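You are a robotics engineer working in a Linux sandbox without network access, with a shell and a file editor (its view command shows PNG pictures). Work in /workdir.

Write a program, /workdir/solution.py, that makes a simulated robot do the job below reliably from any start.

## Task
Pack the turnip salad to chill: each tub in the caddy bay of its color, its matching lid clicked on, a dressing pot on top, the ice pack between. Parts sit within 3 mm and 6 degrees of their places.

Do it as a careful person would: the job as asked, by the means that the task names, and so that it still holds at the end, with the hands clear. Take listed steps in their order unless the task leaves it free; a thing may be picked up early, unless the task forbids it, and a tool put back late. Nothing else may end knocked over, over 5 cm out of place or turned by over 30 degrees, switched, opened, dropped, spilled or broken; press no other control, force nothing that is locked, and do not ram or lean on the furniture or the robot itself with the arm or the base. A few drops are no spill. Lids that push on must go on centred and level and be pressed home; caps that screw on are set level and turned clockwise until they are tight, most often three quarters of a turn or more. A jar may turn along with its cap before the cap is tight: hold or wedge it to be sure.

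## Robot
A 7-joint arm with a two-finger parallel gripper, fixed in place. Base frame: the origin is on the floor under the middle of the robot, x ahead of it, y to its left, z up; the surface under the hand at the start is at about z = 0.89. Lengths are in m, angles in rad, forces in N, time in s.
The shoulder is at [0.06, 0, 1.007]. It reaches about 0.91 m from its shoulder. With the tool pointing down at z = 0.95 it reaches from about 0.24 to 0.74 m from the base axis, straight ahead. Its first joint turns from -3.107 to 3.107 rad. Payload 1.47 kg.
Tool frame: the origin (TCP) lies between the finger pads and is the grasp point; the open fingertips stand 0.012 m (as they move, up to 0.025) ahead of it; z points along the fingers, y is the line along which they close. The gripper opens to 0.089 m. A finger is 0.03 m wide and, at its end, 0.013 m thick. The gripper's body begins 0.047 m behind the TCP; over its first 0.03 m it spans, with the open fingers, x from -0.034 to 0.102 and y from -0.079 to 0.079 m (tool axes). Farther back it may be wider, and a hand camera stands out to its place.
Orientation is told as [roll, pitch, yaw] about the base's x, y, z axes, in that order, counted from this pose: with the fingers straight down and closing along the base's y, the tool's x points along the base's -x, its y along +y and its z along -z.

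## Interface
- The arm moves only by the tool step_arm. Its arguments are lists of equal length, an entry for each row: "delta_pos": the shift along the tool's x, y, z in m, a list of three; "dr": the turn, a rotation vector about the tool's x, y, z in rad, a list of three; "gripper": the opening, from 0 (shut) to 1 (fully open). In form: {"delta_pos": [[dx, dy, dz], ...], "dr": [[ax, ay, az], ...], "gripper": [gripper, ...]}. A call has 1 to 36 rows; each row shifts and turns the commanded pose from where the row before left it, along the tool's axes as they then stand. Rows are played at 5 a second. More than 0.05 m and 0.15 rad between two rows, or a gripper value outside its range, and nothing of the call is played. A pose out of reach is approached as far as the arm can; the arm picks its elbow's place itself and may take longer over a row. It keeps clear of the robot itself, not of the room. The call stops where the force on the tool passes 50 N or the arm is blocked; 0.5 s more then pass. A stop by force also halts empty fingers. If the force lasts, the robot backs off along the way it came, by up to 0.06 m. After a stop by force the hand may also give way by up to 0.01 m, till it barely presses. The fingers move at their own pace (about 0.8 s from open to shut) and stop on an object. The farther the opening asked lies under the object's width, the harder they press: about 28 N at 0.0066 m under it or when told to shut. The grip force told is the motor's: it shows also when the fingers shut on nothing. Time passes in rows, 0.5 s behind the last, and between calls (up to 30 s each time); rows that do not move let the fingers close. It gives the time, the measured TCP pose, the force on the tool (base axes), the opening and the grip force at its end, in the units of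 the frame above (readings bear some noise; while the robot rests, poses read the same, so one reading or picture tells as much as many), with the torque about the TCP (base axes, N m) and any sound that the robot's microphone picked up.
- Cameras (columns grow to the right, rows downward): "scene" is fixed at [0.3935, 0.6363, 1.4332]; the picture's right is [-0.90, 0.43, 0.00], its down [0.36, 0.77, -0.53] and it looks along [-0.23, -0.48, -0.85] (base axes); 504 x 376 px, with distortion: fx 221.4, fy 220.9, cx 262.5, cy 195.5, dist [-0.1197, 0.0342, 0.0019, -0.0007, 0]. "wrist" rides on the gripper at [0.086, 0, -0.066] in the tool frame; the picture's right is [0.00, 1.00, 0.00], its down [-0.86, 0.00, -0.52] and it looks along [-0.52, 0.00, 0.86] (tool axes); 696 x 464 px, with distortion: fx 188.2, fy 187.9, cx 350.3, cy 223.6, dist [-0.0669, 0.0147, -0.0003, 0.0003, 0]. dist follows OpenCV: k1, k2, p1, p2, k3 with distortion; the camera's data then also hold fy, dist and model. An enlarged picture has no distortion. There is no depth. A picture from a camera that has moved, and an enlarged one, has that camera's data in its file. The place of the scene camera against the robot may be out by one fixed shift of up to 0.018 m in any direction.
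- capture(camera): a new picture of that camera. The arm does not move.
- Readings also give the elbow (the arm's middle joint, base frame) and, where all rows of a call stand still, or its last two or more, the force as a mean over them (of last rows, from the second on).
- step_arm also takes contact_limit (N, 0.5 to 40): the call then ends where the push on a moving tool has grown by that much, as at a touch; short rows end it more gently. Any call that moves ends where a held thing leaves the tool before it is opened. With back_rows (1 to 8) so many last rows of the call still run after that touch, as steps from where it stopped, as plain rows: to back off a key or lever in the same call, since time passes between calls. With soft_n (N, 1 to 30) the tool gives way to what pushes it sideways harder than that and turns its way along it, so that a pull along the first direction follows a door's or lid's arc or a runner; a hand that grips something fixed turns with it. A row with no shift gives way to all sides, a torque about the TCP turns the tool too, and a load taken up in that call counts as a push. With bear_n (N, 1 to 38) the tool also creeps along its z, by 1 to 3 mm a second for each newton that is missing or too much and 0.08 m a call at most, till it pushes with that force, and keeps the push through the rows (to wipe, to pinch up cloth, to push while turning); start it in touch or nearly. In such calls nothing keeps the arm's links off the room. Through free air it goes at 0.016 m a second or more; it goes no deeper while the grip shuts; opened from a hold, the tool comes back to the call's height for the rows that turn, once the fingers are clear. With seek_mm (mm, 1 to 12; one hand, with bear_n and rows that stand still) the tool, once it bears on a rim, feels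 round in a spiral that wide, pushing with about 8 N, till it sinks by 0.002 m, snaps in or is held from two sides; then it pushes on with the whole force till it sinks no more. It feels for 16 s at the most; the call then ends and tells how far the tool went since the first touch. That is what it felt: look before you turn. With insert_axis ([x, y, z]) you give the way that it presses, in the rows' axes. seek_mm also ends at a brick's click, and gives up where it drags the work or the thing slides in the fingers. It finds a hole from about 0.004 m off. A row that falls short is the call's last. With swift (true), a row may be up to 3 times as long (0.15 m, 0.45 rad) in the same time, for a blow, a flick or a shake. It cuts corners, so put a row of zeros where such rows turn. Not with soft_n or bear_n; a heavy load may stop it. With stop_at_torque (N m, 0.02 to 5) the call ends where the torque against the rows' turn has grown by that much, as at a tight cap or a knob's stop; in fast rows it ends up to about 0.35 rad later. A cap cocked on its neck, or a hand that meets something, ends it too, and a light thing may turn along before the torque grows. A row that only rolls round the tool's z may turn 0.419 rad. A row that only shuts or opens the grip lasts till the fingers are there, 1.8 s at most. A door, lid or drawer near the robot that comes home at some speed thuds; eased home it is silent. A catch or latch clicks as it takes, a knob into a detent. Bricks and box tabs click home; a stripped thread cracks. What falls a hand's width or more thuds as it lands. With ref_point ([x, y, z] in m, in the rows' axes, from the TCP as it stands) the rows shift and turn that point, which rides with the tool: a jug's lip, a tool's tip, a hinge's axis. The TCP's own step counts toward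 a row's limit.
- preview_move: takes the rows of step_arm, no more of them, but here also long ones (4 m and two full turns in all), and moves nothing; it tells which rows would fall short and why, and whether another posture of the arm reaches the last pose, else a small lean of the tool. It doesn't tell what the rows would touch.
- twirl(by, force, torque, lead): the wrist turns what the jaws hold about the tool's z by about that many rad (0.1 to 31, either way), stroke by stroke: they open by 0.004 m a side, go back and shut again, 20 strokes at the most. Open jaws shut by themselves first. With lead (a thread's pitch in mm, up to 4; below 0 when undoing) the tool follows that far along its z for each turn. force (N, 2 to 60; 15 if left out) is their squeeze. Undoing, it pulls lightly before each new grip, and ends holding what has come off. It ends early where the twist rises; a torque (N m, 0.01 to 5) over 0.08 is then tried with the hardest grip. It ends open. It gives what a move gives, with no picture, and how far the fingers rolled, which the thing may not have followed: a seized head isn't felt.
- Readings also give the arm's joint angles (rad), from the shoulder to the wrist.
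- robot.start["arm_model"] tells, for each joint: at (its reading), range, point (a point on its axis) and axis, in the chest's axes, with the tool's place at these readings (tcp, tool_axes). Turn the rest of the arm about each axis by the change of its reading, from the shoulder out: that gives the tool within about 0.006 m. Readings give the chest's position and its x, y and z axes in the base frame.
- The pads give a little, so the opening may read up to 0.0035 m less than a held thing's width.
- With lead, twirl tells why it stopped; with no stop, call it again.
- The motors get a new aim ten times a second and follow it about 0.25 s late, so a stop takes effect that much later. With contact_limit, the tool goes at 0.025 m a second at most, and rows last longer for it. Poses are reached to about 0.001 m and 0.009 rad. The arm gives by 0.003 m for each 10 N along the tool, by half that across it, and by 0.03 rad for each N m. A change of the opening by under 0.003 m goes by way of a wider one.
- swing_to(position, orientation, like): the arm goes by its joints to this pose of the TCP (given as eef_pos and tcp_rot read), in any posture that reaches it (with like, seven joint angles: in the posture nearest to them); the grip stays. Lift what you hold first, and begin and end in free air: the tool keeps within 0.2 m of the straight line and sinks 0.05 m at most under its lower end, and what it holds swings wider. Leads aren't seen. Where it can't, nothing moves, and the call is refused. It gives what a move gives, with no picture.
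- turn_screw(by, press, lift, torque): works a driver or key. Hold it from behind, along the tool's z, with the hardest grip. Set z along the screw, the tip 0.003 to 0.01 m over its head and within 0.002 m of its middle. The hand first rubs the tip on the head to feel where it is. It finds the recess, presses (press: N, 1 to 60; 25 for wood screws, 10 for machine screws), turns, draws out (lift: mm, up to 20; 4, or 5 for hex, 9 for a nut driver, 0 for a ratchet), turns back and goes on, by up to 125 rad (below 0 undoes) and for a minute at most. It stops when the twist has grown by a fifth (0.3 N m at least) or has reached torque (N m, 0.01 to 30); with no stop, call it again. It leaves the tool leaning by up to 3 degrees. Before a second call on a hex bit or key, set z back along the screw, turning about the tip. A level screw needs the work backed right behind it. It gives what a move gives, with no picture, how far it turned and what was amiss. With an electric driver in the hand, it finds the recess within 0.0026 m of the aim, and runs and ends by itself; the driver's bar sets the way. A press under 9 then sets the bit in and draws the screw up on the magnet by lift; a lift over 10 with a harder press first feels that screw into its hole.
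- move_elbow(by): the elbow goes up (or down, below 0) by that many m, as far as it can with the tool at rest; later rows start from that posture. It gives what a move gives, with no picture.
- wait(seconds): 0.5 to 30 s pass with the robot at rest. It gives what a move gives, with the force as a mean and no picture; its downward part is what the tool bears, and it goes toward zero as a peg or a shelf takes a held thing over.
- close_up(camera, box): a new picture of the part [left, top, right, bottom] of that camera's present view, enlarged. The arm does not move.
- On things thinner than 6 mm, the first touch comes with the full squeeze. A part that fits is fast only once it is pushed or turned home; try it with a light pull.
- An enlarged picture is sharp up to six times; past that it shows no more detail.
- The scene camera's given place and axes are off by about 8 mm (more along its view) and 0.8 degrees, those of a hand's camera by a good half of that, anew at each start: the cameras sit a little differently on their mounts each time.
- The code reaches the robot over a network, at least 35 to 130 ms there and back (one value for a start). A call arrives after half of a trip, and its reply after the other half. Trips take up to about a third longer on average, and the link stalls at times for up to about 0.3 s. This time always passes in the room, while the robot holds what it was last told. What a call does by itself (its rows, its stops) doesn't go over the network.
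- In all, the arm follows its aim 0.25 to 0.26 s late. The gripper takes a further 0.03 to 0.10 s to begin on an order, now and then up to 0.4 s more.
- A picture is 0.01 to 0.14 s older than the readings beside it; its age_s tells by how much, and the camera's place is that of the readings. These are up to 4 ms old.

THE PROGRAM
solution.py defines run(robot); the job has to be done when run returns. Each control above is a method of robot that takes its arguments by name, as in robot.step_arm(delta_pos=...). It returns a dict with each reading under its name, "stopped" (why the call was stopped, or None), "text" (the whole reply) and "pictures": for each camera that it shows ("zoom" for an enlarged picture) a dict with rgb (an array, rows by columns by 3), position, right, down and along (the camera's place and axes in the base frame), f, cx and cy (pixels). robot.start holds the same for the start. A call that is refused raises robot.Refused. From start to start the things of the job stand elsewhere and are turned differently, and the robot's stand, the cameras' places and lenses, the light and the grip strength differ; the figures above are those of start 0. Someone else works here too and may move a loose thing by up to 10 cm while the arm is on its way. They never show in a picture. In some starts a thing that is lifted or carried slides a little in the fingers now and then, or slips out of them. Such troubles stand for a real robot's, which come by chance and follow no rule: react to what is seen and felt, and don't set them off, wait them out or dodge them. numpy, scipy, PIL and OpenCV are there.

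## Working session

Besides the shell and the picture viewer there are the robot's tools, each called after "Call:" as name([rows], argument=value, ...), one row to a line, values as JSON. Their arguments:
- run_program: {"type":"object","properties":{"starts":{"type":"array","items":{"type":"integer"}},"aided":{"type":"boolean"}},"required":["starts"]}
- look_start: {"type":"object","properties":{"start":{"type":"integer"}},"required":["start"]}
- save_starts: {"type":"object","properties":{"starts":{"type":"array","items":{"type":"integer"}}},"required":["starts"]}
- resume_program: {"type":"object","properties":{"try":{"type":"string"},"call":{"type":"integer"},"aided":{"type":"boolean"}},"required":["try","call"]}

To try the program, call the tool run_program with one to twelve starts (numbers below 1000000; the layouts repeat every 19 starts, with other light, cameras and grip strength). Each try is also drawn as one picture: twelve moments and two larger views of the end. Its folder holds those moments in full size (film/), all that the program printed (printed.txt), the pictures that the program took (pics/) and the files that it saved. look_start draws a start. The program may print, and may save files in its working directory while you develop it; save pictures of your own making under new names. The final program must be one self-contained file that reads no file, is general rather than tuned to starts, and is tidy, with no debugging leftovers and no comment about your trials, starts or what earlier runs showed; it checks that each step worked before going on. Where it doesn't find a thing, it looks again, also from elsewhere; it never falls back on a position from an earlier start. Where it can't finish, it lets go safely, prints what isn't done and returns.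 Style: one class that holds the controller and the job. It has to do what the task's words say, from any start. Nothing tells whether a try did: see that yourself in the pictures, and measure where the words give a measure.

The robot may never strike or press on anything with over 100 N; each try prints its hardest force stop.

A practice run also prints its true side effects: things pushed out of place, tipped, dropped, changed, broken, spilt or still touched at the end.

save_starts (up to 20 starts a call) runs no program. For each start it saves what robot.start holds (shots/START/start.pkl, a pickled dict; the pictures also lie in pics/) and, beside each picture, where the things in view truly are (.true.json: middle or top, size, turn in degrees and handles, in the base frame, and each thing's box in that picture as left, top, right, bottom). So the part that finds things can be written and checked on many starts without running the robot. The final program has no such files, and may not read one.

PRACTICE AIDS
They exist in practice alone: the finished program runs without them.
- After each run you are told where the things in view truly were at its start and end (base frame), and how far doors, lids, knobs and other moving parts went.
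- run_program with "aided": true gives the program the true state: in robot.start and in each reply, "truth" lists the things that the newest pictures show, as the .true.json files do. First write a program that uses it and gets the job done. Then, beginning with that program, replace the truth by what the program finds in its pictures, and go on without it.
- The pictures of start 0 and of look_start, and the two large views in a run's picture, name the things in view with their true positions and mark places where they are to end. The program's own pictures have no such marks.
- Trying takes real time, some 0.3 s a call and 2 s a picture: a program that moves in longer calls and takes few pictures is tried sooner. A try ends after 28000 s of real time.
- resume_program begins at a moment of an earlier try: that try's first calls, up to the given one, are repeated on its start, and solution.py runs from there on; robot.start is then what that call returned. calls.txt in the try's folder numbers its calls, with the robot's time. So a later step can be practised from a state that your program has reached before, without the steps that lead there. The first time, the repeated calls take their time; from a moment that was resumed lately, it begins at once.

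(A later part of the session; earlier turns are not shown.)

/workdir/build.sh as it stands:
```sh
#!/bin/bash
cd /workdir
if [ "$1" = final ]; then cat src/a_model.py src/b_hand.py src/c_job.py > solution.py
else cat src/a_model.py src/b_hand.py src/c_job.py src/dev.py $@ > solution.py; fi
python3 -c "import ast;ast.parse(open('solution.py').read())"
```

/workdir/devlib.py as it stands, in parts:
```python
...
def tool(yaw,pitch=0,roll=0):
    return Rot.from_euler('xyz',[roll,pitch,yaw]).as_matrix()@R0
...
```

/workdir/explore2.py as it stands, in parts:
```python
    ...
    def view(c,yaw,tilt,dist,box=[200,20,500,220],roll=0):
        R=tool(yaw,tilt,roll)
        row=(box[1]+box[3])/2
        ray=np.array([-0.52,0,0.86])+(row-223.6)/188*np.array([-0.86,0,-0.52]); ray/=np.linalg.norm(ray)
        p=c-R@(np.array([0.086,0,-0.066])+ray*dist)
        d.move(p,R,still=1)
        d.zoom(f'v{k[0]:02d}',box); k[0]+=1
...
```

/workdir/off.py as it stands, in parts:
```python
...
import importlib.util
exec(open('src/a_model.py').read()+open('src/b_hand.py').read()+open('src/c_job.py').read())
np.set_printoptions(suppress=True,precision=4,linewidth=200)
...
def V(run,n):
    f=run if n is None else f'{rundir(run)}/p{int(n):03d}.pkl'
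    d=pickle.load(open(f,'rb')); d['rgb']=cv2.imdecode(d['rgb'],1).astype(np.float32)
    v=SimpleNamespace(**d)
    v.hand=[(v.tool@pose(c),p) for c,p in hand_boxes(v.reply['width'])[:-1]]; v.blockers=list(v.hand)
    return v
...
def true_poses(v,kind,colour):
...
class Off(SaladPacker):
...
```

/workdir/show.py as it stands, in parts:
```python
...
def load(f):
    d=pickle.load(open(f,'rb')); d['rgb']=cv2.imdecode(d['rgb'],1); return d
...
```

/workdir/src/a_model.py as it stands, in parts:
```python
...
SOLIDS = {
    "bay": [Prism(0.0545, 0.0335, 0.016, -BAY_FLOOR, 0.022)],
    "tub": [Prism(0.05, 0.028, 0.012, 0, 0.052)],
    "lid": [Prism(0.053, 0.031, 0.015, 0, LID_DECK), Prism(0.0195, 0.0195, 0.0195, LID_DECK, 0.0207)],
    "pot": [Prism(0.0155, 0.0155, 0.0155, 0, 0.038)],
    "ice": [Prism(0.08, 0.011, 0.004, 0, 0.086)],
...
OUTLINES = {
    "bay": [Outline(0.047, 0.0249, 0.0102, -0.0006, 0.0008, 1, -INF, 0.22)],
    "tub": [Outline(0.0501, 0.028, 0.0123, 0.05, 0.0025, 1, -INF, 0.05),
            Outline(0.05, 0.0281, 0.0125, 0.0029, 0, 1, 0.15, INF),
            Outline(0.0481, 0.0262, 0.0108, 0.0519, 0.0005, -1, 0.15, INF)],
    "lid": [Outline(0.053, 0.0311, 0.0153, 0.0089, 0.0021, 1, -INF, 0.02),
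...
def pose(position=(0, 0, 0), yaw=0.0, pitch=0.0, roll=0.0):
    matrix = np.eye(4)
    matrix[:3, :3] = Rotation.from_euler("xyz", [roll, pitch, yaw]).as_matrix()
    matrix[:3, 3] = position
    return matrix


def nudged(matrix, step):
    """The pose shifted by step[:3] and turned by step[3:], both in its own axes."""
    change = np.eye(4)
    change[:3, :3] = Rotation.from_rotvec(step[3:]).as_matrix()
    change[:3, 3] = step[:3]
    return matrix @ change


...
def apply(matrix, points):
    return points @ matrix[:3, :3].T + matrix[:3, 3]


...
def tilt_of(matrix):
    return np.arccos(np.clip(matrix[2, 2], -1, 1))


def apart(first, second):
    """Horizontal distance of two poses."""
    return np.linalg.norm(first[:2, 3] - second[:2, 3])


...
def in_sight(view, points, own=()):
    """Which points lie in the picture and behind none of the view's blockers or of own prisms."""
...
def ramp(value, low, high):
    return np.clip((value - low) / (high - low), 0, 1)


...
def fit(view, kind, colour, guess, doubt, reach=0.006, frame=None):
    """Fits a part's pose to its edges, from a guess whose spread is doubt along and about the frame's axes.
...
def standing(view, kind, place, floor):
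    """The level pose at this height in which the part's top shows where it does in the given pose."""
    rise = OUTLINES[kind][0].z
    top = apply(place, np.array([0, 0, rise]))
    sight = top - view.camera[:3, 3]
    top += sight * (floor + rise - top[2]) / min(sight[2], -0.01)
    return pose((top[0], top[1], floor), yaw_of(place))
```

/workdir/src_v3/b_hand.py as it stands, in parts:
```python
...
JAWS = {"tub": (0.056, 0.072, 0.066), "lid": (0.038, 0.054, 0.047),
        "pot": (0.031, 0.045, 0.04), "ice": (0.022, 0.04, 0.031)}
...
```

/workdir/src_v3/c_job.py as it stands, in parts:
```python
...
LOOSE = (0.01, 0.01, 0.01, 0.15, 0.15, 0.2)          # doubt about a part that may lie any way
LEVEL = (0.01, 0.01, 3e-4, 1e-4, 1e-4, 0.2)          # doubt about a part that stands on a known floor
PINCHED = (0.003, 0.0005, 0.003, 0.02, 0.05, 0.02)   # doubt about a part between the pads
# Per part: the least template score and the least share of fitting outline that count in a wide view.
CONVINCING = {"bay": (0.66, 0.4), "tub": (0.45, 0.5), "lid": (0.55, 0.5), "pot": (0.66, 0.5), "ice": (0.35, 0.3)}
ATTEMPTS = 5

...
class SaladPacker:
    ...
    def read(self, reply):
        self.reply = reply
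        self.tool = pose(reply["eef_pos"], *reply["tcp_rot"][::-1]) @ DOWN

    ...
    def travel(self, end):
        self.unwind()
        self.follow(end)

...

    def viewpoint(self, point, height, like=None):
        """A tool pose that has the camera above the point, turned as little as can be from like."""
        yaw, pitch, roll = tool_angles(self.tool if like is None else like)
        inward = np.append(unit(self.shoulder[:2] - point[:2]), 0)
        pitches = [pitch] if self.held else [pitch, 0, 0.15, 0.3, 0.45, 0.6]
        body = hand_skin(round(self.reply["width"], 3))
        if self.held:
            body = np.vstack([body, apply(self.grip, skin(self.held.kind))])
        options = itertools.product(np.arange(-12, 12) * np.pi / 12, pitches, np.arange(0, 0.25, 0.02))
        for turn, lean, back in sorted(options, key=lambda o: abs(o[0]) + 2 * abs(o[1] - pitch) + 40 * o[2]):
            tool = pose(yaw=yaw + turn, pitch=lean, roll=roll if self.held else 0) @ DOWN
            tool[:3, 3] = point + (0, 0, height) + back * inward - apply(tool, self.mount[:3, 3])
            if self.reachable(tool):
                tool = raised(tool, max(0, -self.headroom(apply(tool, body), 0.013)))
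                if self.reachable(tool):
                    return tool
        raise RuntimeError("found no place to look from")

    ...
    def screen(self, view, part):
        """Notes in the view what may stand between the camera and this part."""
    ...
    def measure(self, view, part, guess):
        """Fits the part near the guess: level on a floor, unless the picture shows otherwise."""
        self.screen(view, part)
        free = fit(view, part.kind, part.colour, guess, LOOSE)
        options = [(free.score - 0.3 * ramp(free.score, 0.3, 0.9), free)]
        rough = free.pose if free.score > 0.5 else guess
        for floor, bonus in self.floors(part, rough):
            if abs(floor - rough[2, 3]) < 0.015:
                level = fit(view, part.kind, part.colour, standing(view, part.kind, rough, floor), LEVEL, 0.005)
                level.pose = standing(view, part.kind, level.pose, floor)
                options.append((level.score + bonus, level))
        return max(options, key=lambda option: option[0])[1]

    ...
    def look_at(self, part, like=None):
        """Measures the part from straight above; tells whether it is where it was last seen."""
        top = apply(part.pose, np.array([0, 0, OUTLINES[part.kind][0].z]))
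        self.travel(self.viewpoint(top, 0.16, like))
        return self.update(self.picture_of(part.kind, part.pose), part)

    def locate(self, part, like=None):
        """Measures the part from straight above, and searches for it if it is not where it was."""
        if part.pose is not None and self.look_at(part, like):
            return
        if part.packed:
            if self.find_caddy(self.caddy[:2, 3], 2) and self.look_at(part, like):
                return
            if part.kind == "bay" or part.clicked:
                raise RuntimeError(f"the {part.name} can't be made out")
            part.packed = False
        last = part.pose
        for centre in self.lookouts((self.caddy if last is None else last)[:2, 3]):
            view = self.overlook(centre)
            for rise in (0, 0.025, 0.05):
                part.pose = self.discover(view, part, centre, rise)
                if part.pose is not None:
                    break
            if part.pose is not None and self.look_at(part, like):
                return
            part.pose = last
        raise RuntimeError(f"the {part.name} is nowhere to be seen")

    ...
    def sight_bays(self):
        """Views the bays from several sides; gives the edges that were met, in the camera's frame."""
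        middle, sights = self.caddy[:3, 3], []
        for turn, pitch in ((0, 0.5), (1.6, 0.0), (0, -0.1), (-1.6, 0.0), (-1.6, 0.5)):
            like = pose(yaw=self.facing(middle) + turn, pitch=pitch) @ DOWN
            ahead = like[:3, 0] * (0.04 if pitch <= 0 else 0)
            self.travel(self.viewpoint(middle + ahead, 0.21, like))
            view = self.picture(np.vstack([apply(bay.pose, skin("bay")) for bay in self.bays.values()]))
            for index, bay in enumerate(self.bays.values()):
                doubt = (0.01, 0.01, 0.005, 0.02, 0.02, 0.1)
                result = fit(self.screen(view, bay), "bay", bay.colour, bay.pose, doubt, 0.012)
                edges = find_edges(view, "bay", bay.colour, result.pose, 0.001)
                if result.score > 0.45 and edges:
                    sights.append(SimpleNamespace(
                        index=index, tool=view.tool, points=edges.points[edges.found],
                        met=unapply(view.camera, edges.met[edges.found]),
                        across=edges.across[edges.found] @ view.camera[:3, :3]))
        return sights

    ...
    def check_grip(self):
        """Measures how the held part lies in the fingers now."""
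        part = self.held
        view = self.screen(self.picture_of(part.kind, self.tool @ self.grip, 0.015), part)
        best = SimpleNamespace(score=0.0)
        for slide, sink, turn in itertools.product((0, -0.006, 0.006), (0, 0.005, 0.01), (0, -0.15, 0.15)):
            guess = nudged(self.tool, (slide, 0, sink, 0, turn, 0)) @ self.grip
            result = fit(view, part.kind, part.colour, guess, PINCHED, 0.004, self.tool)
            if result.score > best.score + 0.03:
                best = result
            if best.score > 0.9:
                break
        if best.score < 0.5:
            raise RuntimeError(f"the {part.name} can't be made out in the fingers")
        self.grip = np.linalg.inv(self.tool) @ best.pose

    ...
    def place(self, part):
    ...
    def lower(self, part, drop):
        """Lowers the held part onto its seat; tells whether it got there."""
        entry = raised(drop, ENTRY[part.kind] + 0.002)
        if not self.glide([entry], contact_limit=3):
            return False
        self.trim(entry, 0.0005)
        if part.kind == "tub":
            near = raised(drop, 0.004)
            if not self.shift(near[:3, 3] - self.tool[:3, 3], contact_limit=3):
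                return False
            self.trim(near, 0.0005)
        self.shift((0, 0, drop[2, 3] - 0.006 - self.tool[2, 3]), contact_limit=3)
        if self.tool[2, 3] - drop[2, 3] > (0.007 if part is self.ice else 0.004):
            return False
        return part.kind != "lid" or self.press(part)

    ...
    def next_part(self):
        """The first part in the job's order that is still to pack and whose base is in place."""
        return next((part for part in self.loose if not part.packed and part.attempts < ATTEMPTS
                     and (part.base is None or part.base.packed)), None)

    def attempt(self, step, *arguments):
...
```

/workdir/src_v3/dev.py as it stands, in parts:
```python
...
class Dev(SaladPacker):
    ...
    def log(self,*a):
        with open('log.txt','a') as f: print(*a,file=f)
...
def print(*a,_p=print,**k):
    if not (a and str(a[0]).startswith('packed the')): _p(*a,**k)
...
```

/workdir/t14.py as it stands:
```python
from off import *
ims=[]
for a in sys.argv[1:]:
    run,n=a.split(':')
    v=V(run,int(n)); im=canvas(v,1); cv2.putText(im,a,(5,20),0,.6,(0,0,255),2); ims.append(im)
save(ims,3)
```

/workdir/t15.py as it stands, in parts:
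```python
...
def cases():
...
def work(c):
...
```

```bash
cd /workdir && cp src/a_model.py v/a_model_crease.py && cp src_v3/a_model.py src/a_model.py && python3 - <<'E'
s=open('src/c_job.py').read()
s=s.replace('''PINCHED = (0.003, 0.0005, 0.003, 0.02, 0.05, 0.02)   # doubt about a part between the pads
''','''PINCHED = (0.003, 0.0005, 0.003, 0.02, 0.05, 0.02)   # doubt about a part between the pads
HANGING = (1e-4, 1e-4, 0.003, 1e-4, 1e-4, 1e-4)      # doubt about the ice pack, which hangs plumb from them
''')
s=s.replace('''        best = SimpleNamespace(score=0.0)
        for slide, sink, turn in itertools.product((0, -0.006, 0.006), (0, 0.005, 0.01), (0, -0.15, 0.15)):
            guess = nudged(self.tool, (slide, 0, sink, 0, turn, 0)) @ self.grip
            result = fit(view, part.kind, part.colour, guess, PINCHED, 0.004, self.tool)
''','''        best, doubt = SimpleNamespace(score=0.0), HANGING if part is self.ice else PINCHED
        sways = (0,) if part is self.ice else (0, -1, 1)
        for slide, sink, turn in itertools.product(sways, (0, 0.005, 0.01), sways):
            guess = nudged(self.tool, (0.006 * slide, 0, sink, 0, 0.15 * turn, 0)) @ self.grip
            result = fit(view, part.kind, part.colour, guess, doubt, 0.004, self.tool)
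''')
open('src/c_job.py','w').write(s)
E
cat > t17.py <<'E'
from t15 import *
def w(c):
    r=work(c); return r
if __name__=='__main__':
    for r in Pool(2).map(w,[c for c in cases() if c[2]=='grip']):
        if r: print(r[0],r[1][:,[0,1,2,4]].round(1).tolist())
E
python3 t17.py; cat t9.py
```

```text
('014_start1', 75, 'grip') [[0.5, 0.3, 0.4, 1.0], [0.5, 0.3, 0.5, 1.0], [0.5, 0.3, 0.4, 1.0]]
('014_start7', 75, 'grip') [[0.4, 0.0, 0.6, 1.0], [0.4, 0.0, 0.7, 1.0], [0.4, 0.0, 0.6, 1.0]]
('015_start11', 84, 'grip') [[0.2, -0.6, 0.7, 1.0], [0.2, -0.6, 0.8, 1.0], [0.2, -0.6, 0.8, 1.0]]
('015_start13', 76, 'grip') [[0.0, 0.2, 0.9, 1.0], [0.0, 0.2, 0.9, 1.0], [0.0, 0.2, 0.9, 1.0]]
('015_start14', 84, 'grip') [[0.7, 0.3, 0.7, 1.0], [0.7, 0.3, 0.7, 1.0], [0.7, 0.3, 0.7, 1.0]]
('015_start15', 78, 'grip') [[-0.0, -0.4, -0.5, 1.0], [-0.0, -0.4, -0.4, 1.0], [-0.0, -0.4, -0.4, 1.0]]
('015_start16', 76, 'grip') [[0.5, -0.4, -0.5, 0.0], [0.5, -0.4, 2.5, 0.0], [0.5, -0.4, 5.5, 0.0]]
('015_start17', 78, 'grip') [[-0.4, -0.3, 2.9, 1.0], [-0.4, -0.4, 3.2, 1.0], [-0.4, -0.4, 3.3, 1.0]]
('015_start2', 76, 'grip') [[0.2, -0.2, 0.3, 1.0], [0.2, -0.2, 0.3, 1.0], [0.2, -0.2, 0.3, 1.0]]
('015_start2', 85, 'grip') [[0.6, -0.2, 1.2, 1.0], [0.6, -0.2, 1.3, 1.0], [0.6, -0.2, 1.3, 1.0]]
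('015_start2', 94, 'grip') [[0.6, -0.0, 1.2, 1.0], [0.6, -0.0, 1.2, 1.0], [0.6, -0.0, 1.2, 1.0]]
('015_start2', 103, 'grip') [[0.8, -0.5, 0.3, 1.0], [0.8, -0.5, 0.3, 1.0], [0.8, -0.5, 0.3, 1.0]]
('015_start2', 112, 'grip') [[1.6, -0.2, 1.5, 1.0], [1.6, -0.2, 1.5, 1.0], [1.6, -0.2, 1.5, 1.0]]
('015_start3', 76, 'grip') [[0.2, -0.4, 1.1, 1.0], [0.2, -0.4, 1.1, 1.0], [0.2, -0.3, 1.1, 1.0]]
('015_start4', 76, 'grip') [[0.1, -0.5, 1.1, 1.0], [0.1, -0.5, 1.1, 1.0], [0.1, -0.5, 1.1, 1.0]]
('015_start4', 85, 'grip') [[0.1, 0.2, 0.8, 1.0], [0.1, 0.2, 0.9, 1.0], [0.1, 0.2, 0.9, 1.0]]
('015_start4', 94, 'grip') [[-0.4, 0.0, 0.7, 1.0], [-0.4, 0.0, 0.7, 1.0], [-0.4, 0.0, 0.7, 1.0]]
('015_start4', 103, 'grip') [[-0.2, -0.3, 1.3, 1.0], [-0.2, -0.3, 1.3, 1.0], [-0.2, -0.3, 1.3, 1.0]]
('015_start4', 112, 'grip') [[-0.6, -0.3, 1.0, 1.0], [-0.6, -0.3, 1.0, 1.0], [-0.6, -0.3, 1.0, 1.0]]
('015_start5', 81, 'grip') [[0.4, -0.6, -0.0, 1.0], [0.4, -0.6, 0.0, 1.0], [0.4, -0.6, 0.0, 1.0]]
('015_start5', 90, 'grip') [[0.7, -0.3, -0.3, 0.0], [0.7, -0.3, 2.7, 0.0], [0.7, -0.3, 5.7, 0.0]]
('015_start6', 68, 'grip') [[-2.6, -0.3, -0.5, 1.0], [-2.6, -0.3, -0.5, 1.0], [-2.6, -0.3, -0.5, 1.0]]
('015_start6', 85, 'grip') [[-0.3, 0.1, 0.5, 1.0], [-0.3, 0.1, 0.5, 1.0], [-0.3, 0.1, 0.6, 1.0]]
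('015_start6', 94, 'grip') [[0.4, 0.2, -0.2, 1.0], [0.4, 0.2, -0.2, 1.0], [0.4, 0.2, -0.2, 1.0]]
('015_start9', 78, 'grip') [[-0.4, 0.2, 0.1, 1.0], [-0.4, 0.2, 0.1, 1.0], [-0.4, 0.2, 0.1, 1.0]]
from off import *
from multiprocessing import Pool
import re
def work(a):
    run,n,name,kind=a
    v=V(run,n); o=Off(v); p=o.by[name]
    if p.pose is None: return None
    o.screen(v,p); guess=p.pose
    T=true_poses(v,p.kind,p.colour)
    if not T: return None
    T=min(T,key=lambda P:apart(P,guess))
    free=fit(v,p.kind,p.colour,guess,LOOSE)
    floor=o.floors(p,free.pose)[0][0]
    lv=fit(v,p.kind,p.colour,standing(v,p.kind,free.pose,floor),LEVEL,0.004); lv.pose=standing(v,p.kind,lv.pose,floor)
    m=o.measure(v,p,guess) if kind=='update' else fit(v,p.kind,p.colour,guess,LEVEL)
    return (run,n,name,kind,round(free.score,2),round(np.degrees(tilt_of(free.pose)),1),round((free.pose[2,3]-T[2,3])*1000,1),'| lvl',round(lv.score,2),round((floor-T[2,3])*1000,1),round(apart(lv.pose,T)*1000,1),'| m',round(m.score,2),round(apart(m.pose,T)*1000,1),round(np.degrees(tilt_of(m.pose)),1),round((m.pose[2,3]-T[2,3])*1000,1))
if __name__=='__main__':
    J=[]
    for a in sys.argv[1:]:
      for d in sorted(glob.glob(f'runs/{a}*')):
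        for l in open(d+'/log.txt'):
            m=re.match(r'  p(\d+) (update|hover) (.*?) (True |False |sc )',l)
            if m: J.append((d[5:],int(m[1]),m[3],m[2]))
    R=[r for r in Pool(2).map(work,J) if r]
    print(len(R))
    for r in R:
        if r[4]==0: continue
        if r[8]<.78 or abs(r[15])>1.5 or abs(r[9])>1.5 or r[10]>1.3 or r[13]>1.3 or r[14]>1: print(*r)
```

```bash
cd /workdir && cat > t18.py <<'E'
from off import *
from multiprocessing import Pool
import re
def work(a):
    run,n,name=a
    v=V(run,n); o=Off(v); p=o.by[name]
    if p.pose is None: return None
    o.screen(v,p); guess=p.pose
    T=true_poses(v,p.kind,p.colour)
    if not T: return None
    T=min(T,key=lambda P:apart(P,guess))
    if apart(T,guess)>.008: return None
    free=fit(v,p.kind,p.colour,guess,LOOSE)
    rough=free.pose if free.score>.5 else guess
    lv=fit(v,p.kind,p.colour,standing(v,p.kind,rough,T[2,3]),LEVEL,0.005)
    both=in_sight(v,apply(T,np.array([[.081,0,.086],[-.081,0,.086]]))).all() if p.kind=='ice' else 1
    return (run,n,name,p.kind,int(both),round(free.score,2),round(lv.score,2),round(np.degrees(tilt_of(free.pose)),1),round((free.pose[2,3]-T[2,3])*1000,1),round(free.spread*1000,2),round(apart(lv.pose,T)*1000,1))
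if __name__=='__main__':
    J=[]
    for a in sys.argv[1:]:
      for d in sorted(glob.glob(f'runs/{a}*')):
        for l in open(d+'/log.txt'):
            m=re.match(r'  p(\d+) update (.*?) (True|False) ',l)
            if m: J.append((d[5:],int(m[1]),m[2]))
    R=[r for r in Pool(2).map(work,J) if r]
    for k in SOLIDS:
        a=np.array([r[5:] for r in R if r[3]==k and r[4]])
        print(k,len(a),'free-level pct',np.percentile(a[:,0]-a[:,1],[50,95,99,100]).round(2),'level',np.percentile(a[:,1],[0,1,5,50]).round(2),'freez',np.percentile(np.abs(a[:,3]),[50,95,100]).round(1),'freetilt',np.percentile(a[:,2],[50,95,100]))
    for r in R:
        if r[5]-r[6]>.12 or r[6]<.66: print(*r)
E
time python3 t18.py 014 015
```

```text
bay 79 free-level pct [0.   0.02 0.07 0.14] level [0. 0. 0. 1.] freez [0.3 0.9 1.5] freetilt [0.6 1.1 3. ]
tub 204 free-level pct [0.   0.07 0.16 0.21] level [0.65 0.74 0.83 0.98] freez [0.4 1.2 2.5] freetilt [0.6 6.7 9. ]
lid 310 free-level pct [0.   0.02 0.05 0.11] level [0.75 0.79 0.88 0.98] freez [0.5 1.1 1.7] freetilt [0.3 0.9 2.9]
pot 188 free-level pct [0.   0.   0.01 0.07] level [0.87 0.96 0.98 1.  ] freez [0.4 1.  2.8] freetilt [0.4   1.765 5.7  ]
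ice 18 free-level pct [0.03 0.35 0.36 0.36] level [0.36 0.39 0.5  0.85] freez [ 0.5 24.5 71.3] freetilt [ 1.95 12.65 13.5 ]
014_start10 70 yellow bay bay 1 0.0 0.0 0.0 0.4 inf 0.1
014_start10 75 yellow bay bay 1 0.0 0.0 0.0 0.4 inf 0.1
014_start10 80 yellow bay bay 1 0.0 0.0 0.0 0.4 inf 0.1
014_start10 85 yellow bay bay 1 0.0 0.0 0.0 0.4 inf 0.1
014_start10 90 yellow bay bay 1 0.0 0.0 0.0 0.4 inf 0.1
014_start8 69 yellow bay bay 1 0.0 0.0 0.0 -0.0 inf 0.6
014_start8 74 yellow bay bay 1 0.0 0.0 0.0 -0.0 inf 0.6
014_start8 79 yellow bay bay 1 0.0 0.0 0.0 -0.0 inf 0.6
014_start8 84 yellow bay bay 1 0.0 0.0 0.0 -0.0 inf 0.6
014_start8 89 yellow bay bay 1 0.0 0.0 0.0 -0.0 inf 0.6
015_start14 39 yellow tub tub 1 0.97 0.83 3.8 -0.4 0.5 0.6
015_start16 37 yellow tub tub 1 0.94 0.78 3.3 -1.9 0.29 0.3
015_start16 77 ice pack ice 0 0.65 0.46 6.9 -24.5 3.1 5.2
015_start16 79 ice pack ice 1 0.61 0.58 12.4 -7.2 2.22 3.1
015_start16 84 ice pack ice 1 0.99 0.63 8.6 -0.4 0.97 0.8
015_start16 89 ice pack ice 0 0.11 0.59 10.9 -4.1 4.42 1.9
015_start16 95 ice pack ice 0 0.76 0.46 12.4 -27.3 0.78 6.1
015_start16 101 ice pack ice 1 0.77 0.53 13.5 -13.9 0.84 0.7
015_start16 107 ice pack ice 1 0.71 0.36 12.5 -16.3 1.03 3.4
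015_start17 49 blue tub tub 1 0.9 0.74 1.1 1.8 0.32 0.7
015_start5 14 ice pack ice 1 0.5 0.63 2.0 -9.5 4.44 0.4
015_start5 42 yellow tub tub 1 0.94 0.81 0.7 -2.5 0.33 0.7
015_start5 91 ice pack ice 0 0.22 0.6 3.0 -8.5 5.96 0.4
015_start5 96 ice pack ice 0 0.62 0.64 6.6 -30.0 2.99 1.2
015_start6 77 ice pack ice 0 0.96 0.72 1.0 -29.9 1.55 12.3
015_start6 80 ice pack ice 0 0.96 0.73 1.4 -30.5 1.42 11.4
015_start9 24 green bay bay 1 0.91 0.77 0.8 0.5 0.3 0.8
015_start9 39 yellow tub tub 1 0.86 0.65 0.3 -2.2 0.29 1.2
real	1m42.781s
user	3m5.033s
sys	0m0.688s
```

```bash
cd /workdir && grep -E "TRUTH moved|TROUBLE" runs/01[45]*/log.txt | grep -v "does not go into" | cut -c1-190 | head -60; ls runs/015_start6 runs/015_start6/film | head -30 | tr '\n' ' '; sed -n 1,45p runs/015_start6/log.txt | cut -c1-150
```

```text
runs/014_start10/log.txt:TROUBLE call 80 t 113.9: the yellow tub does not sit in its place
runs/014_start10/log.txt:TROUBLE call 84 t 121.4: the yellow tub has moved
runs/014_start10/log.txt:TROUBLE call 90 t 127.5: the yellow tub has moved
runs/014_start10/log.txt:TROUBLE call 94 t 130.7: the yellow tub has moved
runs/014_start10/log.txt:TROUBLE call 98 t 133.8: the yellow tub has moved
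runs/014_start10/log.txt:TROUBLE call 332 t 408.0: the yellow bay can't be made out
runs/014_start10/log.txt:TROUBLE call 344 t 424.9: the yellow bay can't be made out
runs/014_start10/log.txt:TROUBLE call 354 t 438.4: the yellow bay can't be made out
runs/014_start10/log.txt:TROUBLE call 364 t 452.1: the yellow bay can't be made out
runs/014_start10/log.txt:TROUBLE call 374 t 465.6: the yellow bay can't be made out
runs/014_start8/log.txt:TROUBLE call 48 t 76.4: the red tub does not sit in its place
runs/014_start8/log.txt:TROUBLE call 71 t 105.6: the yellow tub does not sit in its place
runs/014_start8/log.txt:TROUBLE call 75 t 109.7: the yellow tub has moved
runs/014_start8/log.txt:TROUBLE call 79 t 114.4: the yellow tub has moved
runs/014_start8/log.txt:TROUBLE call 83 t 119.1: the yellow tub has moved
runs/014_start8/log.txt:TROUBLE call 87 t 123.6: the yellow tub has moved
runs/014_start8/log.txt:TROUBLE call 272 t 366.9: the yellow bay can't be made out
runs/014_start8/log.txt:TROUBLE call 286 t 387.0: the yellow bay can't be made out
runs/014_start8/log.txt:TROUBLE call 300 t 406.4: the yellow bay can't be made out
runs/014_start8/log.txt:TROUBLE call 310 t 420.4: the yellow bay can't be made out
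runs/014_start8/log.txt:TROUBLE call 320 t 434.1: the yellow bay can't be made out
runs/015_start11/log.txt:TROUBLE call 98 t 142.8: the blue tub slipped out of the fingers
runs/015_start11/log.txt:TROUBLE call 254 t 354.1: the pot for the yellow lid has moved
runs/015_start14/log.txt:  TRUTH moved red tub lid [0.852, -0.048, 0.904] [0.822, -0.05, 0.904] -44.0 0 call 136
runs/015_start14/log.txt:TROUBLE call 351 t 462.9: the ice pack slipped out of the fingers
runs/015_start16/log.txt:TROUBLE call 401 t 546.1: the ice pack has moved
runs/015_start16/log.txt:TROUBLE call 413 t 563.1: the ice pack has moved
runs/015_start16/log.txt:TROUBLE call 425 t 577.3: the ice pack has moved
runs/015_start16/log.txt:TROUBLE call 437 t 591.1: the ice pack has moved
runs/015_start6/log.txt:TROUBLE call 65 t 109.2: found no free grasp on the yellow tub
runs/015_start6/log.txt:TROUBLE call 67 t 111.0: found no free grasp on the yellow tub
runs/015_start6/log.txt:TROUBLE call 69 t 112.8: found no free grasp on the yellow tub
runs/015_start6/log.txt:TROUBLE call 71 t 114.5: found no free grasp on the yellow tub
runs/015_start6/log.txt:TROUBLE call 73 t 116.3: found no free grasp on the yellow tub
runs/015_start6: calls.txt film film.png log.txt p000.pkl p001.pkl p002.pkl p003.pkl p004.pkl p005.pkl p006.pkl p007.pkl p008.pkl p009.pkl p010.pkl p011.pkl p012.pkl p013.pkl p014.pkl p015.pkl p016.pkl p017.pkl p018.pkl p019.pkl p020.pkl p021.pkl p022.pkl p023.pkl p024.pkl   unwind [ 1.19 -0.88 -0.54  1.88 -0.46  2.02 -2.53] [-0.75 -0.69  0.35  1.92  0.23  1.88  2.74] 12.7 
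  p0 discover red bay [0.369 0.364 0.899] err [-3.5 -3.8  0.2] yaw -0.0 truetilt 0
  p0 discover yellow bay [0.447 0.286 0.894] err [-2.9 -4.1 -5.2] yaw -0.2 truetilt 0
  p0 discover green bay [0.288 0.283 0.899] err [-2.8 -2.8  0.2] yaw -0.2 truetilt 0
  p0 discover blue bay [0.364 0.204 0.894] err [-3.9 -4.7 -5. ] yaw -0.0 truetilt 0
  sights 20
  calib [-0.77 -3.77 -4.2   2.99  2.21 -4.92 -0.19] [0.24 0.53 0.76]
  p6 discover pot for the red lid [0.197 0.36  0.894] err [ 0.3 -0.3 -0.2] yaw 0.0 truetilt 0
  p6 discover pot for the yellow lid [0.263 0.427 0.894] err [-0.5 -0.5 -0.2] yaw 0.0 truetilt 0
  p6 discover pot for the green lid [0.23  0.393 0.894] err [-0.6 -0.9 -0.2] yaw 0.0 truetilt 0
  p6 discover pot for the blue lid [0.297 0.46  0.894] err [-0.5 -0.1 -0.2] yaw 0.0 truetilt 0
  p7 discover red tub [0.145 0.447 0.894] err [ 0.  -0.6 -0.2] yaw 0.2 truetilt 0
  p7 discover yellow tub [0.117 0.606 0.894] err [ 0.2  0.6 -0.2] yaw 0.2 truetilt 0
  p7 discover green tub [0.21  0.513 0.894] err [ 0.3  0.2 -0.2] yaw 0.2 truetilt 0
  p7 discover blue tub [0.063 0.529 0.894] err [-0.3 -0.5 -0.2] yaw -0.1 truetilt 0
  p8 discover red lid [0.72  0.02  0.894] err [ 0.4 -0.5  0.1] yaw -0.1 truetilt 0
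  p8 discover yellow lid [ 0.659 -0.05   0.894] err [ 0.  -0.3  0.1] yaw 0.2 truetilt 0
  p8 discover green lid [0.557 0.038 0.894] err [ 0.2 -0.8  0.1] yaw -0.1 truetilt 0
  p8 discover blue lid [0.619 0.109 0.894] err [-0.3 -0.4  0.1] yaw -0.1 truetilt 0
  p8 discover ice pack [0.513 0.138 0.894] err [ 0.4 -1.  -0.2] yaw -0.1 truetilt 0
  unwind [ 1.26 -0.59 -1.05  2.05 -0.3   1.03 -0.49] [ 0.06 -0.23 -0.12  2.05  0.35  1.04 -0.97] 5.4 
  p9 update ice pack True sc 0.87 sp 0.24 z 0.8938 tilt 0.0 err [ 0.7 -0.  -0.2] yaw 0.0 truetilt 0
STEP locate ice pack True call 25 t 54.9 cpu 11 elb 1.23 j1 1.26
STEP prepare  True call 25 t 54.9 cpu 11 elb 1.23 j1 1.26
  p10 update red tub True sc 1.00 sp 0.08 z 0.8938 tilt 0.0 err [-0.1 -0.4 -0.2] yaw 0.2 truetilt 0
  p12 update red bay True sc 1.00 sp 0.09 z 0.8990 tilt 0.0 err [-0.3  0.1  0. ] yaw 0.2 truetilt 0
  p13 grip red tub d [0.1 0.1 0.1] [-0.  0. -0.] pitch 0.0 err [-0.3 -0.3 -0.1] yaw 0.4 truetilt 0
  lower False off [-0.7  0.5  3.9] F [2.1, -0.7, -1.4] [-0.04, -0.08, 0.0]
  p14 update red bay True sc 1.00 sp 0.09 z 0.8990 tilt 0.0 err [-0.2 -0.3  0. ] yaw 0.1 truetilt 0
  p15 grip red tub d [ 0. -0.  0.] [0. 0. 0.] pitch -0.0 err [-0.1 -0.1 -0.5] yaw 0.3 truetilt 0
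  lower True off [-0.3  0.  -0.2] F [-0.8, -0.4, 0.0] [-0.04, 0.07, 0.02]
  p16 update red tub True sc 0.97 sp 0.09 z 0.8990 tilt 0.0 err [0.  0.1 0. ] yaw 0.2 truetilt 0
STEP pack red tub True call 63 t 105.8 cpu 18 elb 1.23 j1 1.26
  p17 update yellow tub True sc 1.00 sp 0.08 z 0.8938 tilt 0.0 err [-0.   0.5 -0.2] yaw 0.1 truetilt 0
TROUBLE call 65 t 109.2: found no free grasp on the yellow tub
STEP pack yellow tub False call 65 t 109.2 cpu 18 elb 1.23 j1 1.26
  p18 update yellow tub True sc 1.00 sp 0.08 z 0.8938 tilt 0.0 err [ 0.1  0.4 -0.2] yaw 0.1 truetilt 0
TROUBLE call 67 t 111.0: found no free grasp on the yellow tub
STEP pack yellow tub False call 67 t 111.0 cpu 19 elb 1.23 j1 1.26
  p19 update yellow tub True sc 1.00 sp 0.08 z 0.8938 tilt 0.0 err [ 0.3  0.1 -0.2] yaw 0.1 truetilt 0
TROUBLE call 69 t 112.8: found no free grasp on the yellow tub
STEP pack yellow tub False call 69 t 112.8 cpu 20 elb 1.23 j1 1.26
  p20 update yellow tub True sc 1.00 sp 0.08 z 0.8938 tilt 0.0 err [ 0.1  0.3 -0.2] yaw 0.1 truetilt 0
TROUBLE call 71 t 114.5: found no free grasp on the yellow tub
STEP pack yellow tub False call 71 t 114.5 cpu 20 elb 1.23 j1 1.26
```

```bash
cd /workdir && python3 t14.py 015_start6:7 015_start6:17 015_start6:8 015_start2:7 015_start9:7 015_start16:7; python3 - <<'E'
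import glob,json,numpy as np
for f in sorted(glob.glob('/workdir/shots/*/pics/*scene*.true.json'),key=lambda f:int(f.split('/')[3])):
    T=json.load(open(f)); T=T if isinstance(T,list) else T.get('things',T)
    c=[t for t in T if 'caddy' in t['name']][0]; y=np.radians(c['yaw']); R=np.array([[np.cos(y),np.sin(y)],[-np.sin(y),np.cos(y)]])
    print(f.split('/')[3],c['centre'][:2],c['yaw'],[(t['name'][0],(R@(np.subtract(t['centre'],c['centre'])[:2])*1000).round().astype(int).tolist(),round((t['yaw']-c['yaw']+90)%180-90)) for t in T if 'salad tub' in t['name']])
E
```

```text
0 [0.364, 0.283] -48.0 [('r', [-275, -68], 4), ('y', [-410, 18], 3), ('g', [-279, 23], 2), ('b', [-406, -74], 1)]
1 [0.43, 0.346] -41.0 [('r', [-274, -11], -2), ('y', [-399, 90], -3), ('g', [-268, 81], -4), ('b', [-406, -1], -5)]
2 [0.37, 0.359] -45.0 [('r', [-272, -47], 2), ('y', [-403, 45], 1), ('g', [-272, 45], 0), ('b', [-403, -47], -1)]
3 [0.334, 0.323] -45.0 [('r', [-288, -55], 3), ('y', [-422, 35], 2), ('g', [-291, 37], 1), ('b', [-420, -58], 0)]
4 [0.427, 0.284] -48.0 [('r', [-264, -60], 6), ('y', [-401, 23], 5), ('g', [-270, 32], 4), ('b', [-394, -69], 3)]
5 [0.405, 0.394] -45.0 [('r', [-282, -56], 1), ('y', [-412, 38], 0), ('g', [-281, 36], -1), ('b', [-413, -54], -2)]
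6 [0.37, 0.288] -45.0 [('r', [-272, -46], 2), ('y', [-403, 45], 1), ('g', [-272, 46], 0), ('b', [-388, -46], 89)]
7 [0.503, 0.288] -43.0 [('r', [-268, -31], 0), ('y', [-395, 65], -1), ('g', [-265, 61], -2), ('b', [-398, -26], -3)]
8 [0.496, 0.35] -42.0 [('r', [-286, -30], -2), ('y', [-411, 71], -3), ('g', [-280, 61], -4), ('b', [-418, -21], -5)]
9 [0.437, 0.356] -45.0 [('r', [-274, -57], 1), ('y', [-402, 38], 0), ('g', [-271, 35], -1), ('b', [-404, -54], -2)]
10 [0.535, 0.33] -45.0 [('r', [-259, -42], 2), ('y', [-390, 49], 1), ('g', [-259, 49], 0), ('b', [-390, -42], -1)]
11 [0.334, 0.253] -45.0 [('r', [-272, -62], 1), ('y', [-402, 34], 0), ('g', [-271, 30], -1), ('b', [-404, -59], -2)]
12 [0.412, 0.243] -44.0 [('r', [-318, -65], 3), ('y', [-446, 42], -1), ('g', [-316, 38], -2), ('b', [-449, -50], -3)]
13 [0.334, 0.323] -45.0 [('r', [-273, -59], 3), ('y', [-405, 30], 2), ('g', [-274, 33], 1), ('b', [-404, -62], 0)]
14 [0.511, 0.217] -45.0 [('r', [-285, -52], 1), ('y', [-414, 42], 0), ('g', [-284, 41], -1), ('b', [-416, -49], -2)]
15 [0.348, 0.279] -43.0 [('r', [-264, -15], 0), ('y', [-391, 81], -1), ('g', [-261, 77], -2), ('b', [-394, -11], -3)]
16 [0.476, 0.323] -45.0 [('r', [-269, -61], 1), ('y', [-398, 33], 0), ('g', [-267, 31], -1), ('b', [-385, -57], 2)]
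17 [0.405, 0.323] -45.0 [('r', [-276, -59], 3), ('y', [-409, 30], 2), ('g', [-277, 33], 1), ('b', [-407, -63], 0)]
18 [0.472, 0.313] -44.0 [('r', [-296, -37], 3), ('y', [-428, 53], 2), ('g', [-297, 55], 1), ('b', [-427, -39], 0)]
```

View /workdir/v/a.png

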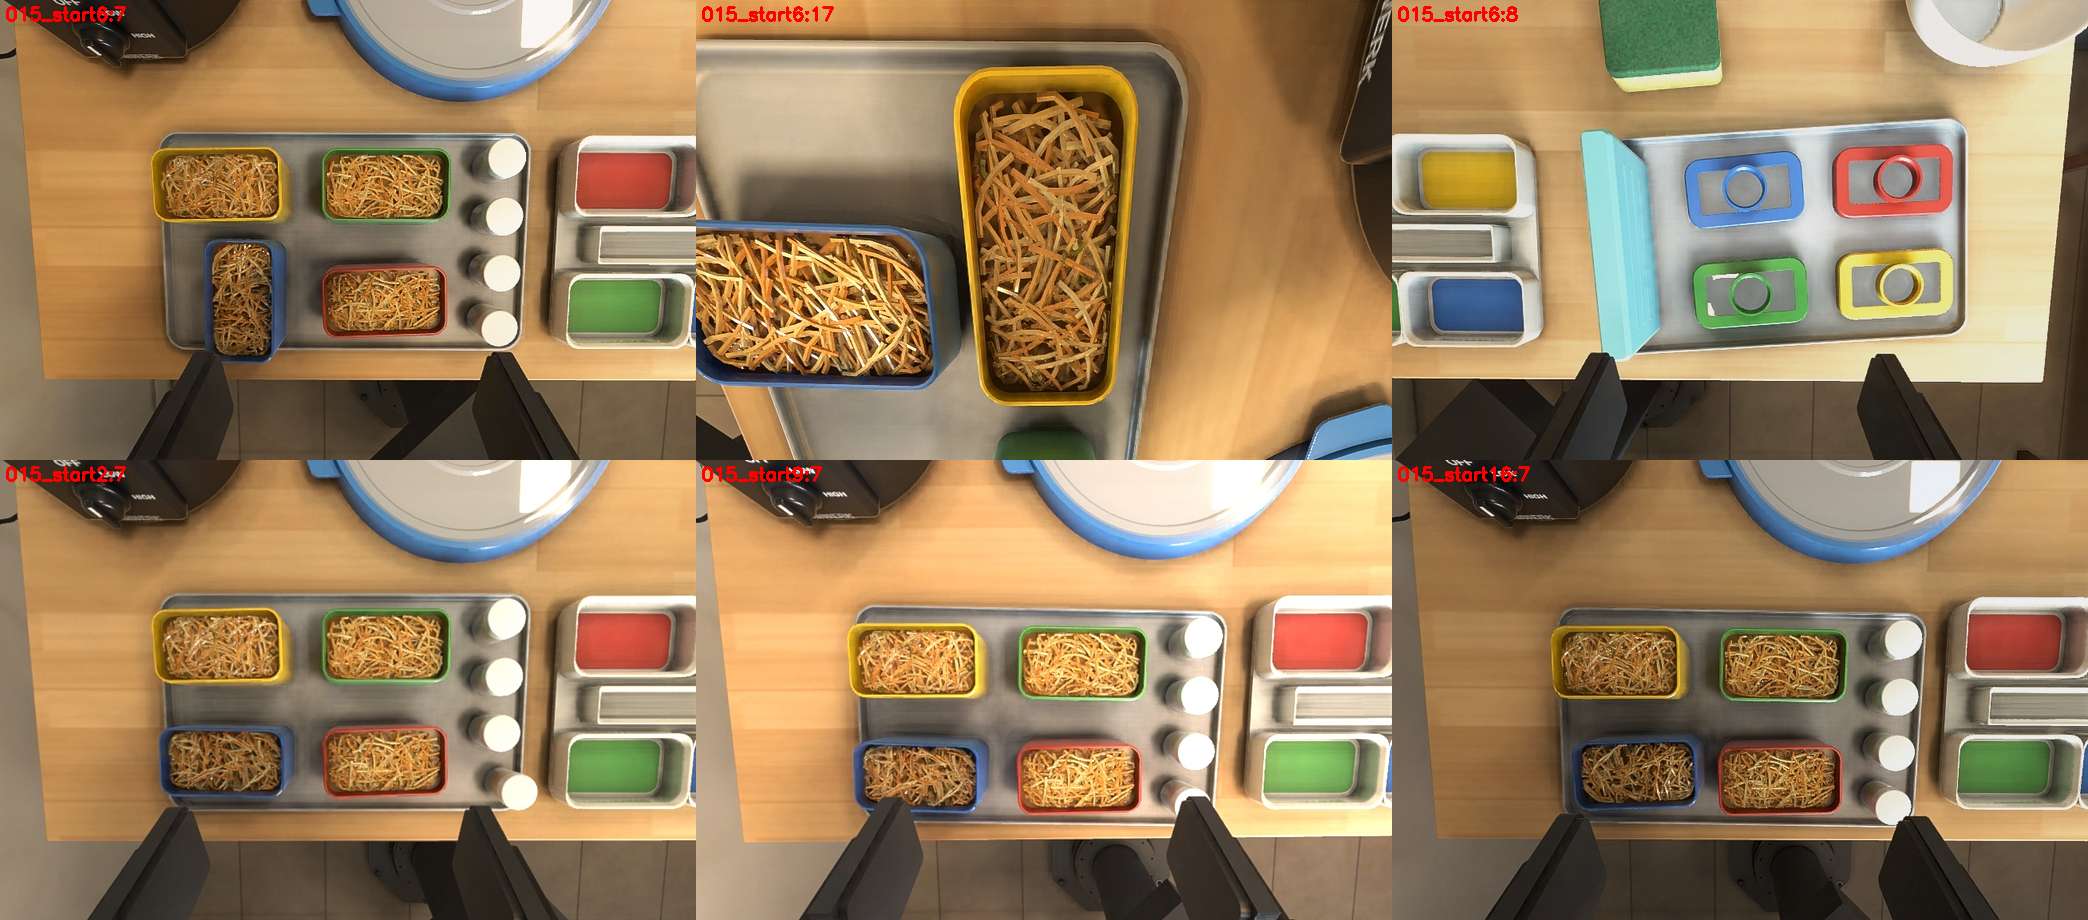

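```bash
cd /workdir && python3 - <<'E'
s=open('src/c_job.py').read()
def rep(a,b):
    global s
    assert s.count(a)==1,a
    s=s.replace(a,b)
rep('''    def viewpoint(self, point, height, like=None):
        """A tool pose that has the camera above the point, turned as little as can be from like."""
''','''    def viewpoint(self, point, height, like=None, radius=0.0):
        """A tool pose, turned as little as can be from like, whose camera shows the radius round the point."""
''')
rep('''            tool[:3, 3] = point + (0, 0, height) + back * inward - apply(tool, self.mount[:3, 3])
''','''            ahead = max(0, radius - height * np.tan(0.25 + lean)) * tool[:3, 0] * (1, 1, 0)
            tool[:3, 3] = point + (0, 0, height) + ahead + back * inward - apply(tool, self.mount[:3, 3])
''')
rep('''        """Measures the part from straight above; tells whether it is where it was last seen."""
        top = apply(part.pose, np.array([0, 0, OUTLINES[part.kind][0].z]))
        self.travel(self.viewpoint(top, 0.16, like))
''','''        """Measures the part from above; tells whether it is where it was last seen."""
        rim = OUTLINES[part.kind][0]
        self.travel(self.viewpoint(apply(part.pose, np.array([0, 0, rim.z])), 0.16, like, 0 if self.held else rim.a))
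''')
rep('''"""Measures the part from straight above, and searches''','''"""Measures the part from above, and searches''')
rep('''            ahead = like[:3, 0] * (0.04 if pitch <= 0 else 0)
            self.travel(self.viewpoint(middle + ahead, 0.21, like))
''','''            self.travel(self.viewpoint(middle, 0.21, like, 0.085))
''')
rep('''free.score - 0.3 * ramp(free.score, 0.3, 0.9)''','''free.score - 0.2 * ramp(free.score, 0.3, 0.7)''')
rep('''        if best.score < 0.5:
''','''        if best.score < CONVINCING[part.kind][1]:
''')
rep('''# Per part: the least template score and the least share of fitting outline that count in a wide view.''','''# Per part: the least template score and the least share of fitting outline that count as seeing it.''')
rep('''(0.007 if part is self.ice else 0.004)''','''(0.006 if part is self.ice else 0.004)''')
rep('''        """The first part in the job's order that is still to pack and whose base is in place."""
        return next((part for part in self.loose if not part.packed and part.attempts < ATTEMPTS
                     and (part.base is None or part.base.packed)), None)
''','''        """The next part to pack, in the job's order; one that failed waits for others, which may be in its way."""
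        ready = [part for part in self.loose
                 if not part.packed and part.attempts < ATTEMPTS and (part.base is None or part.base.packed)]
        return min(ready, default=None, key=lambda part: (
            part is self.ice, part.attempts // 3, list(JAWS).index(part.kind), part.attempts))
''')
rep("ATTEMPTS = 5","ATTEMPTS = 6")
open('src/c_job.py','w').write(s)
E
./build.sh && python3 t17.py | grep -E "start16|start5"
```

```text
('015_start16', 76, 'grip') [[0.5, -0.4, 0.2, 1.0], [0.5, -0.4, 0.2, 1.0], [0.5, -0.4, 0.2, 1.0]]
('015_start5', 81, 'grip') [[0.4, -0.6, -0.0, 1.0], [0.4, -0.6, 0.0, 1.0], [0.4, -0.6, 0.0, 1.0]]
('015_start5', 90, 'grip') [[0.7, -0.4, 0.5, 1.0], [0.7, -0.4, 0.5, 1.0], [0.7, -0.4, 0.5, 1.0]]
```

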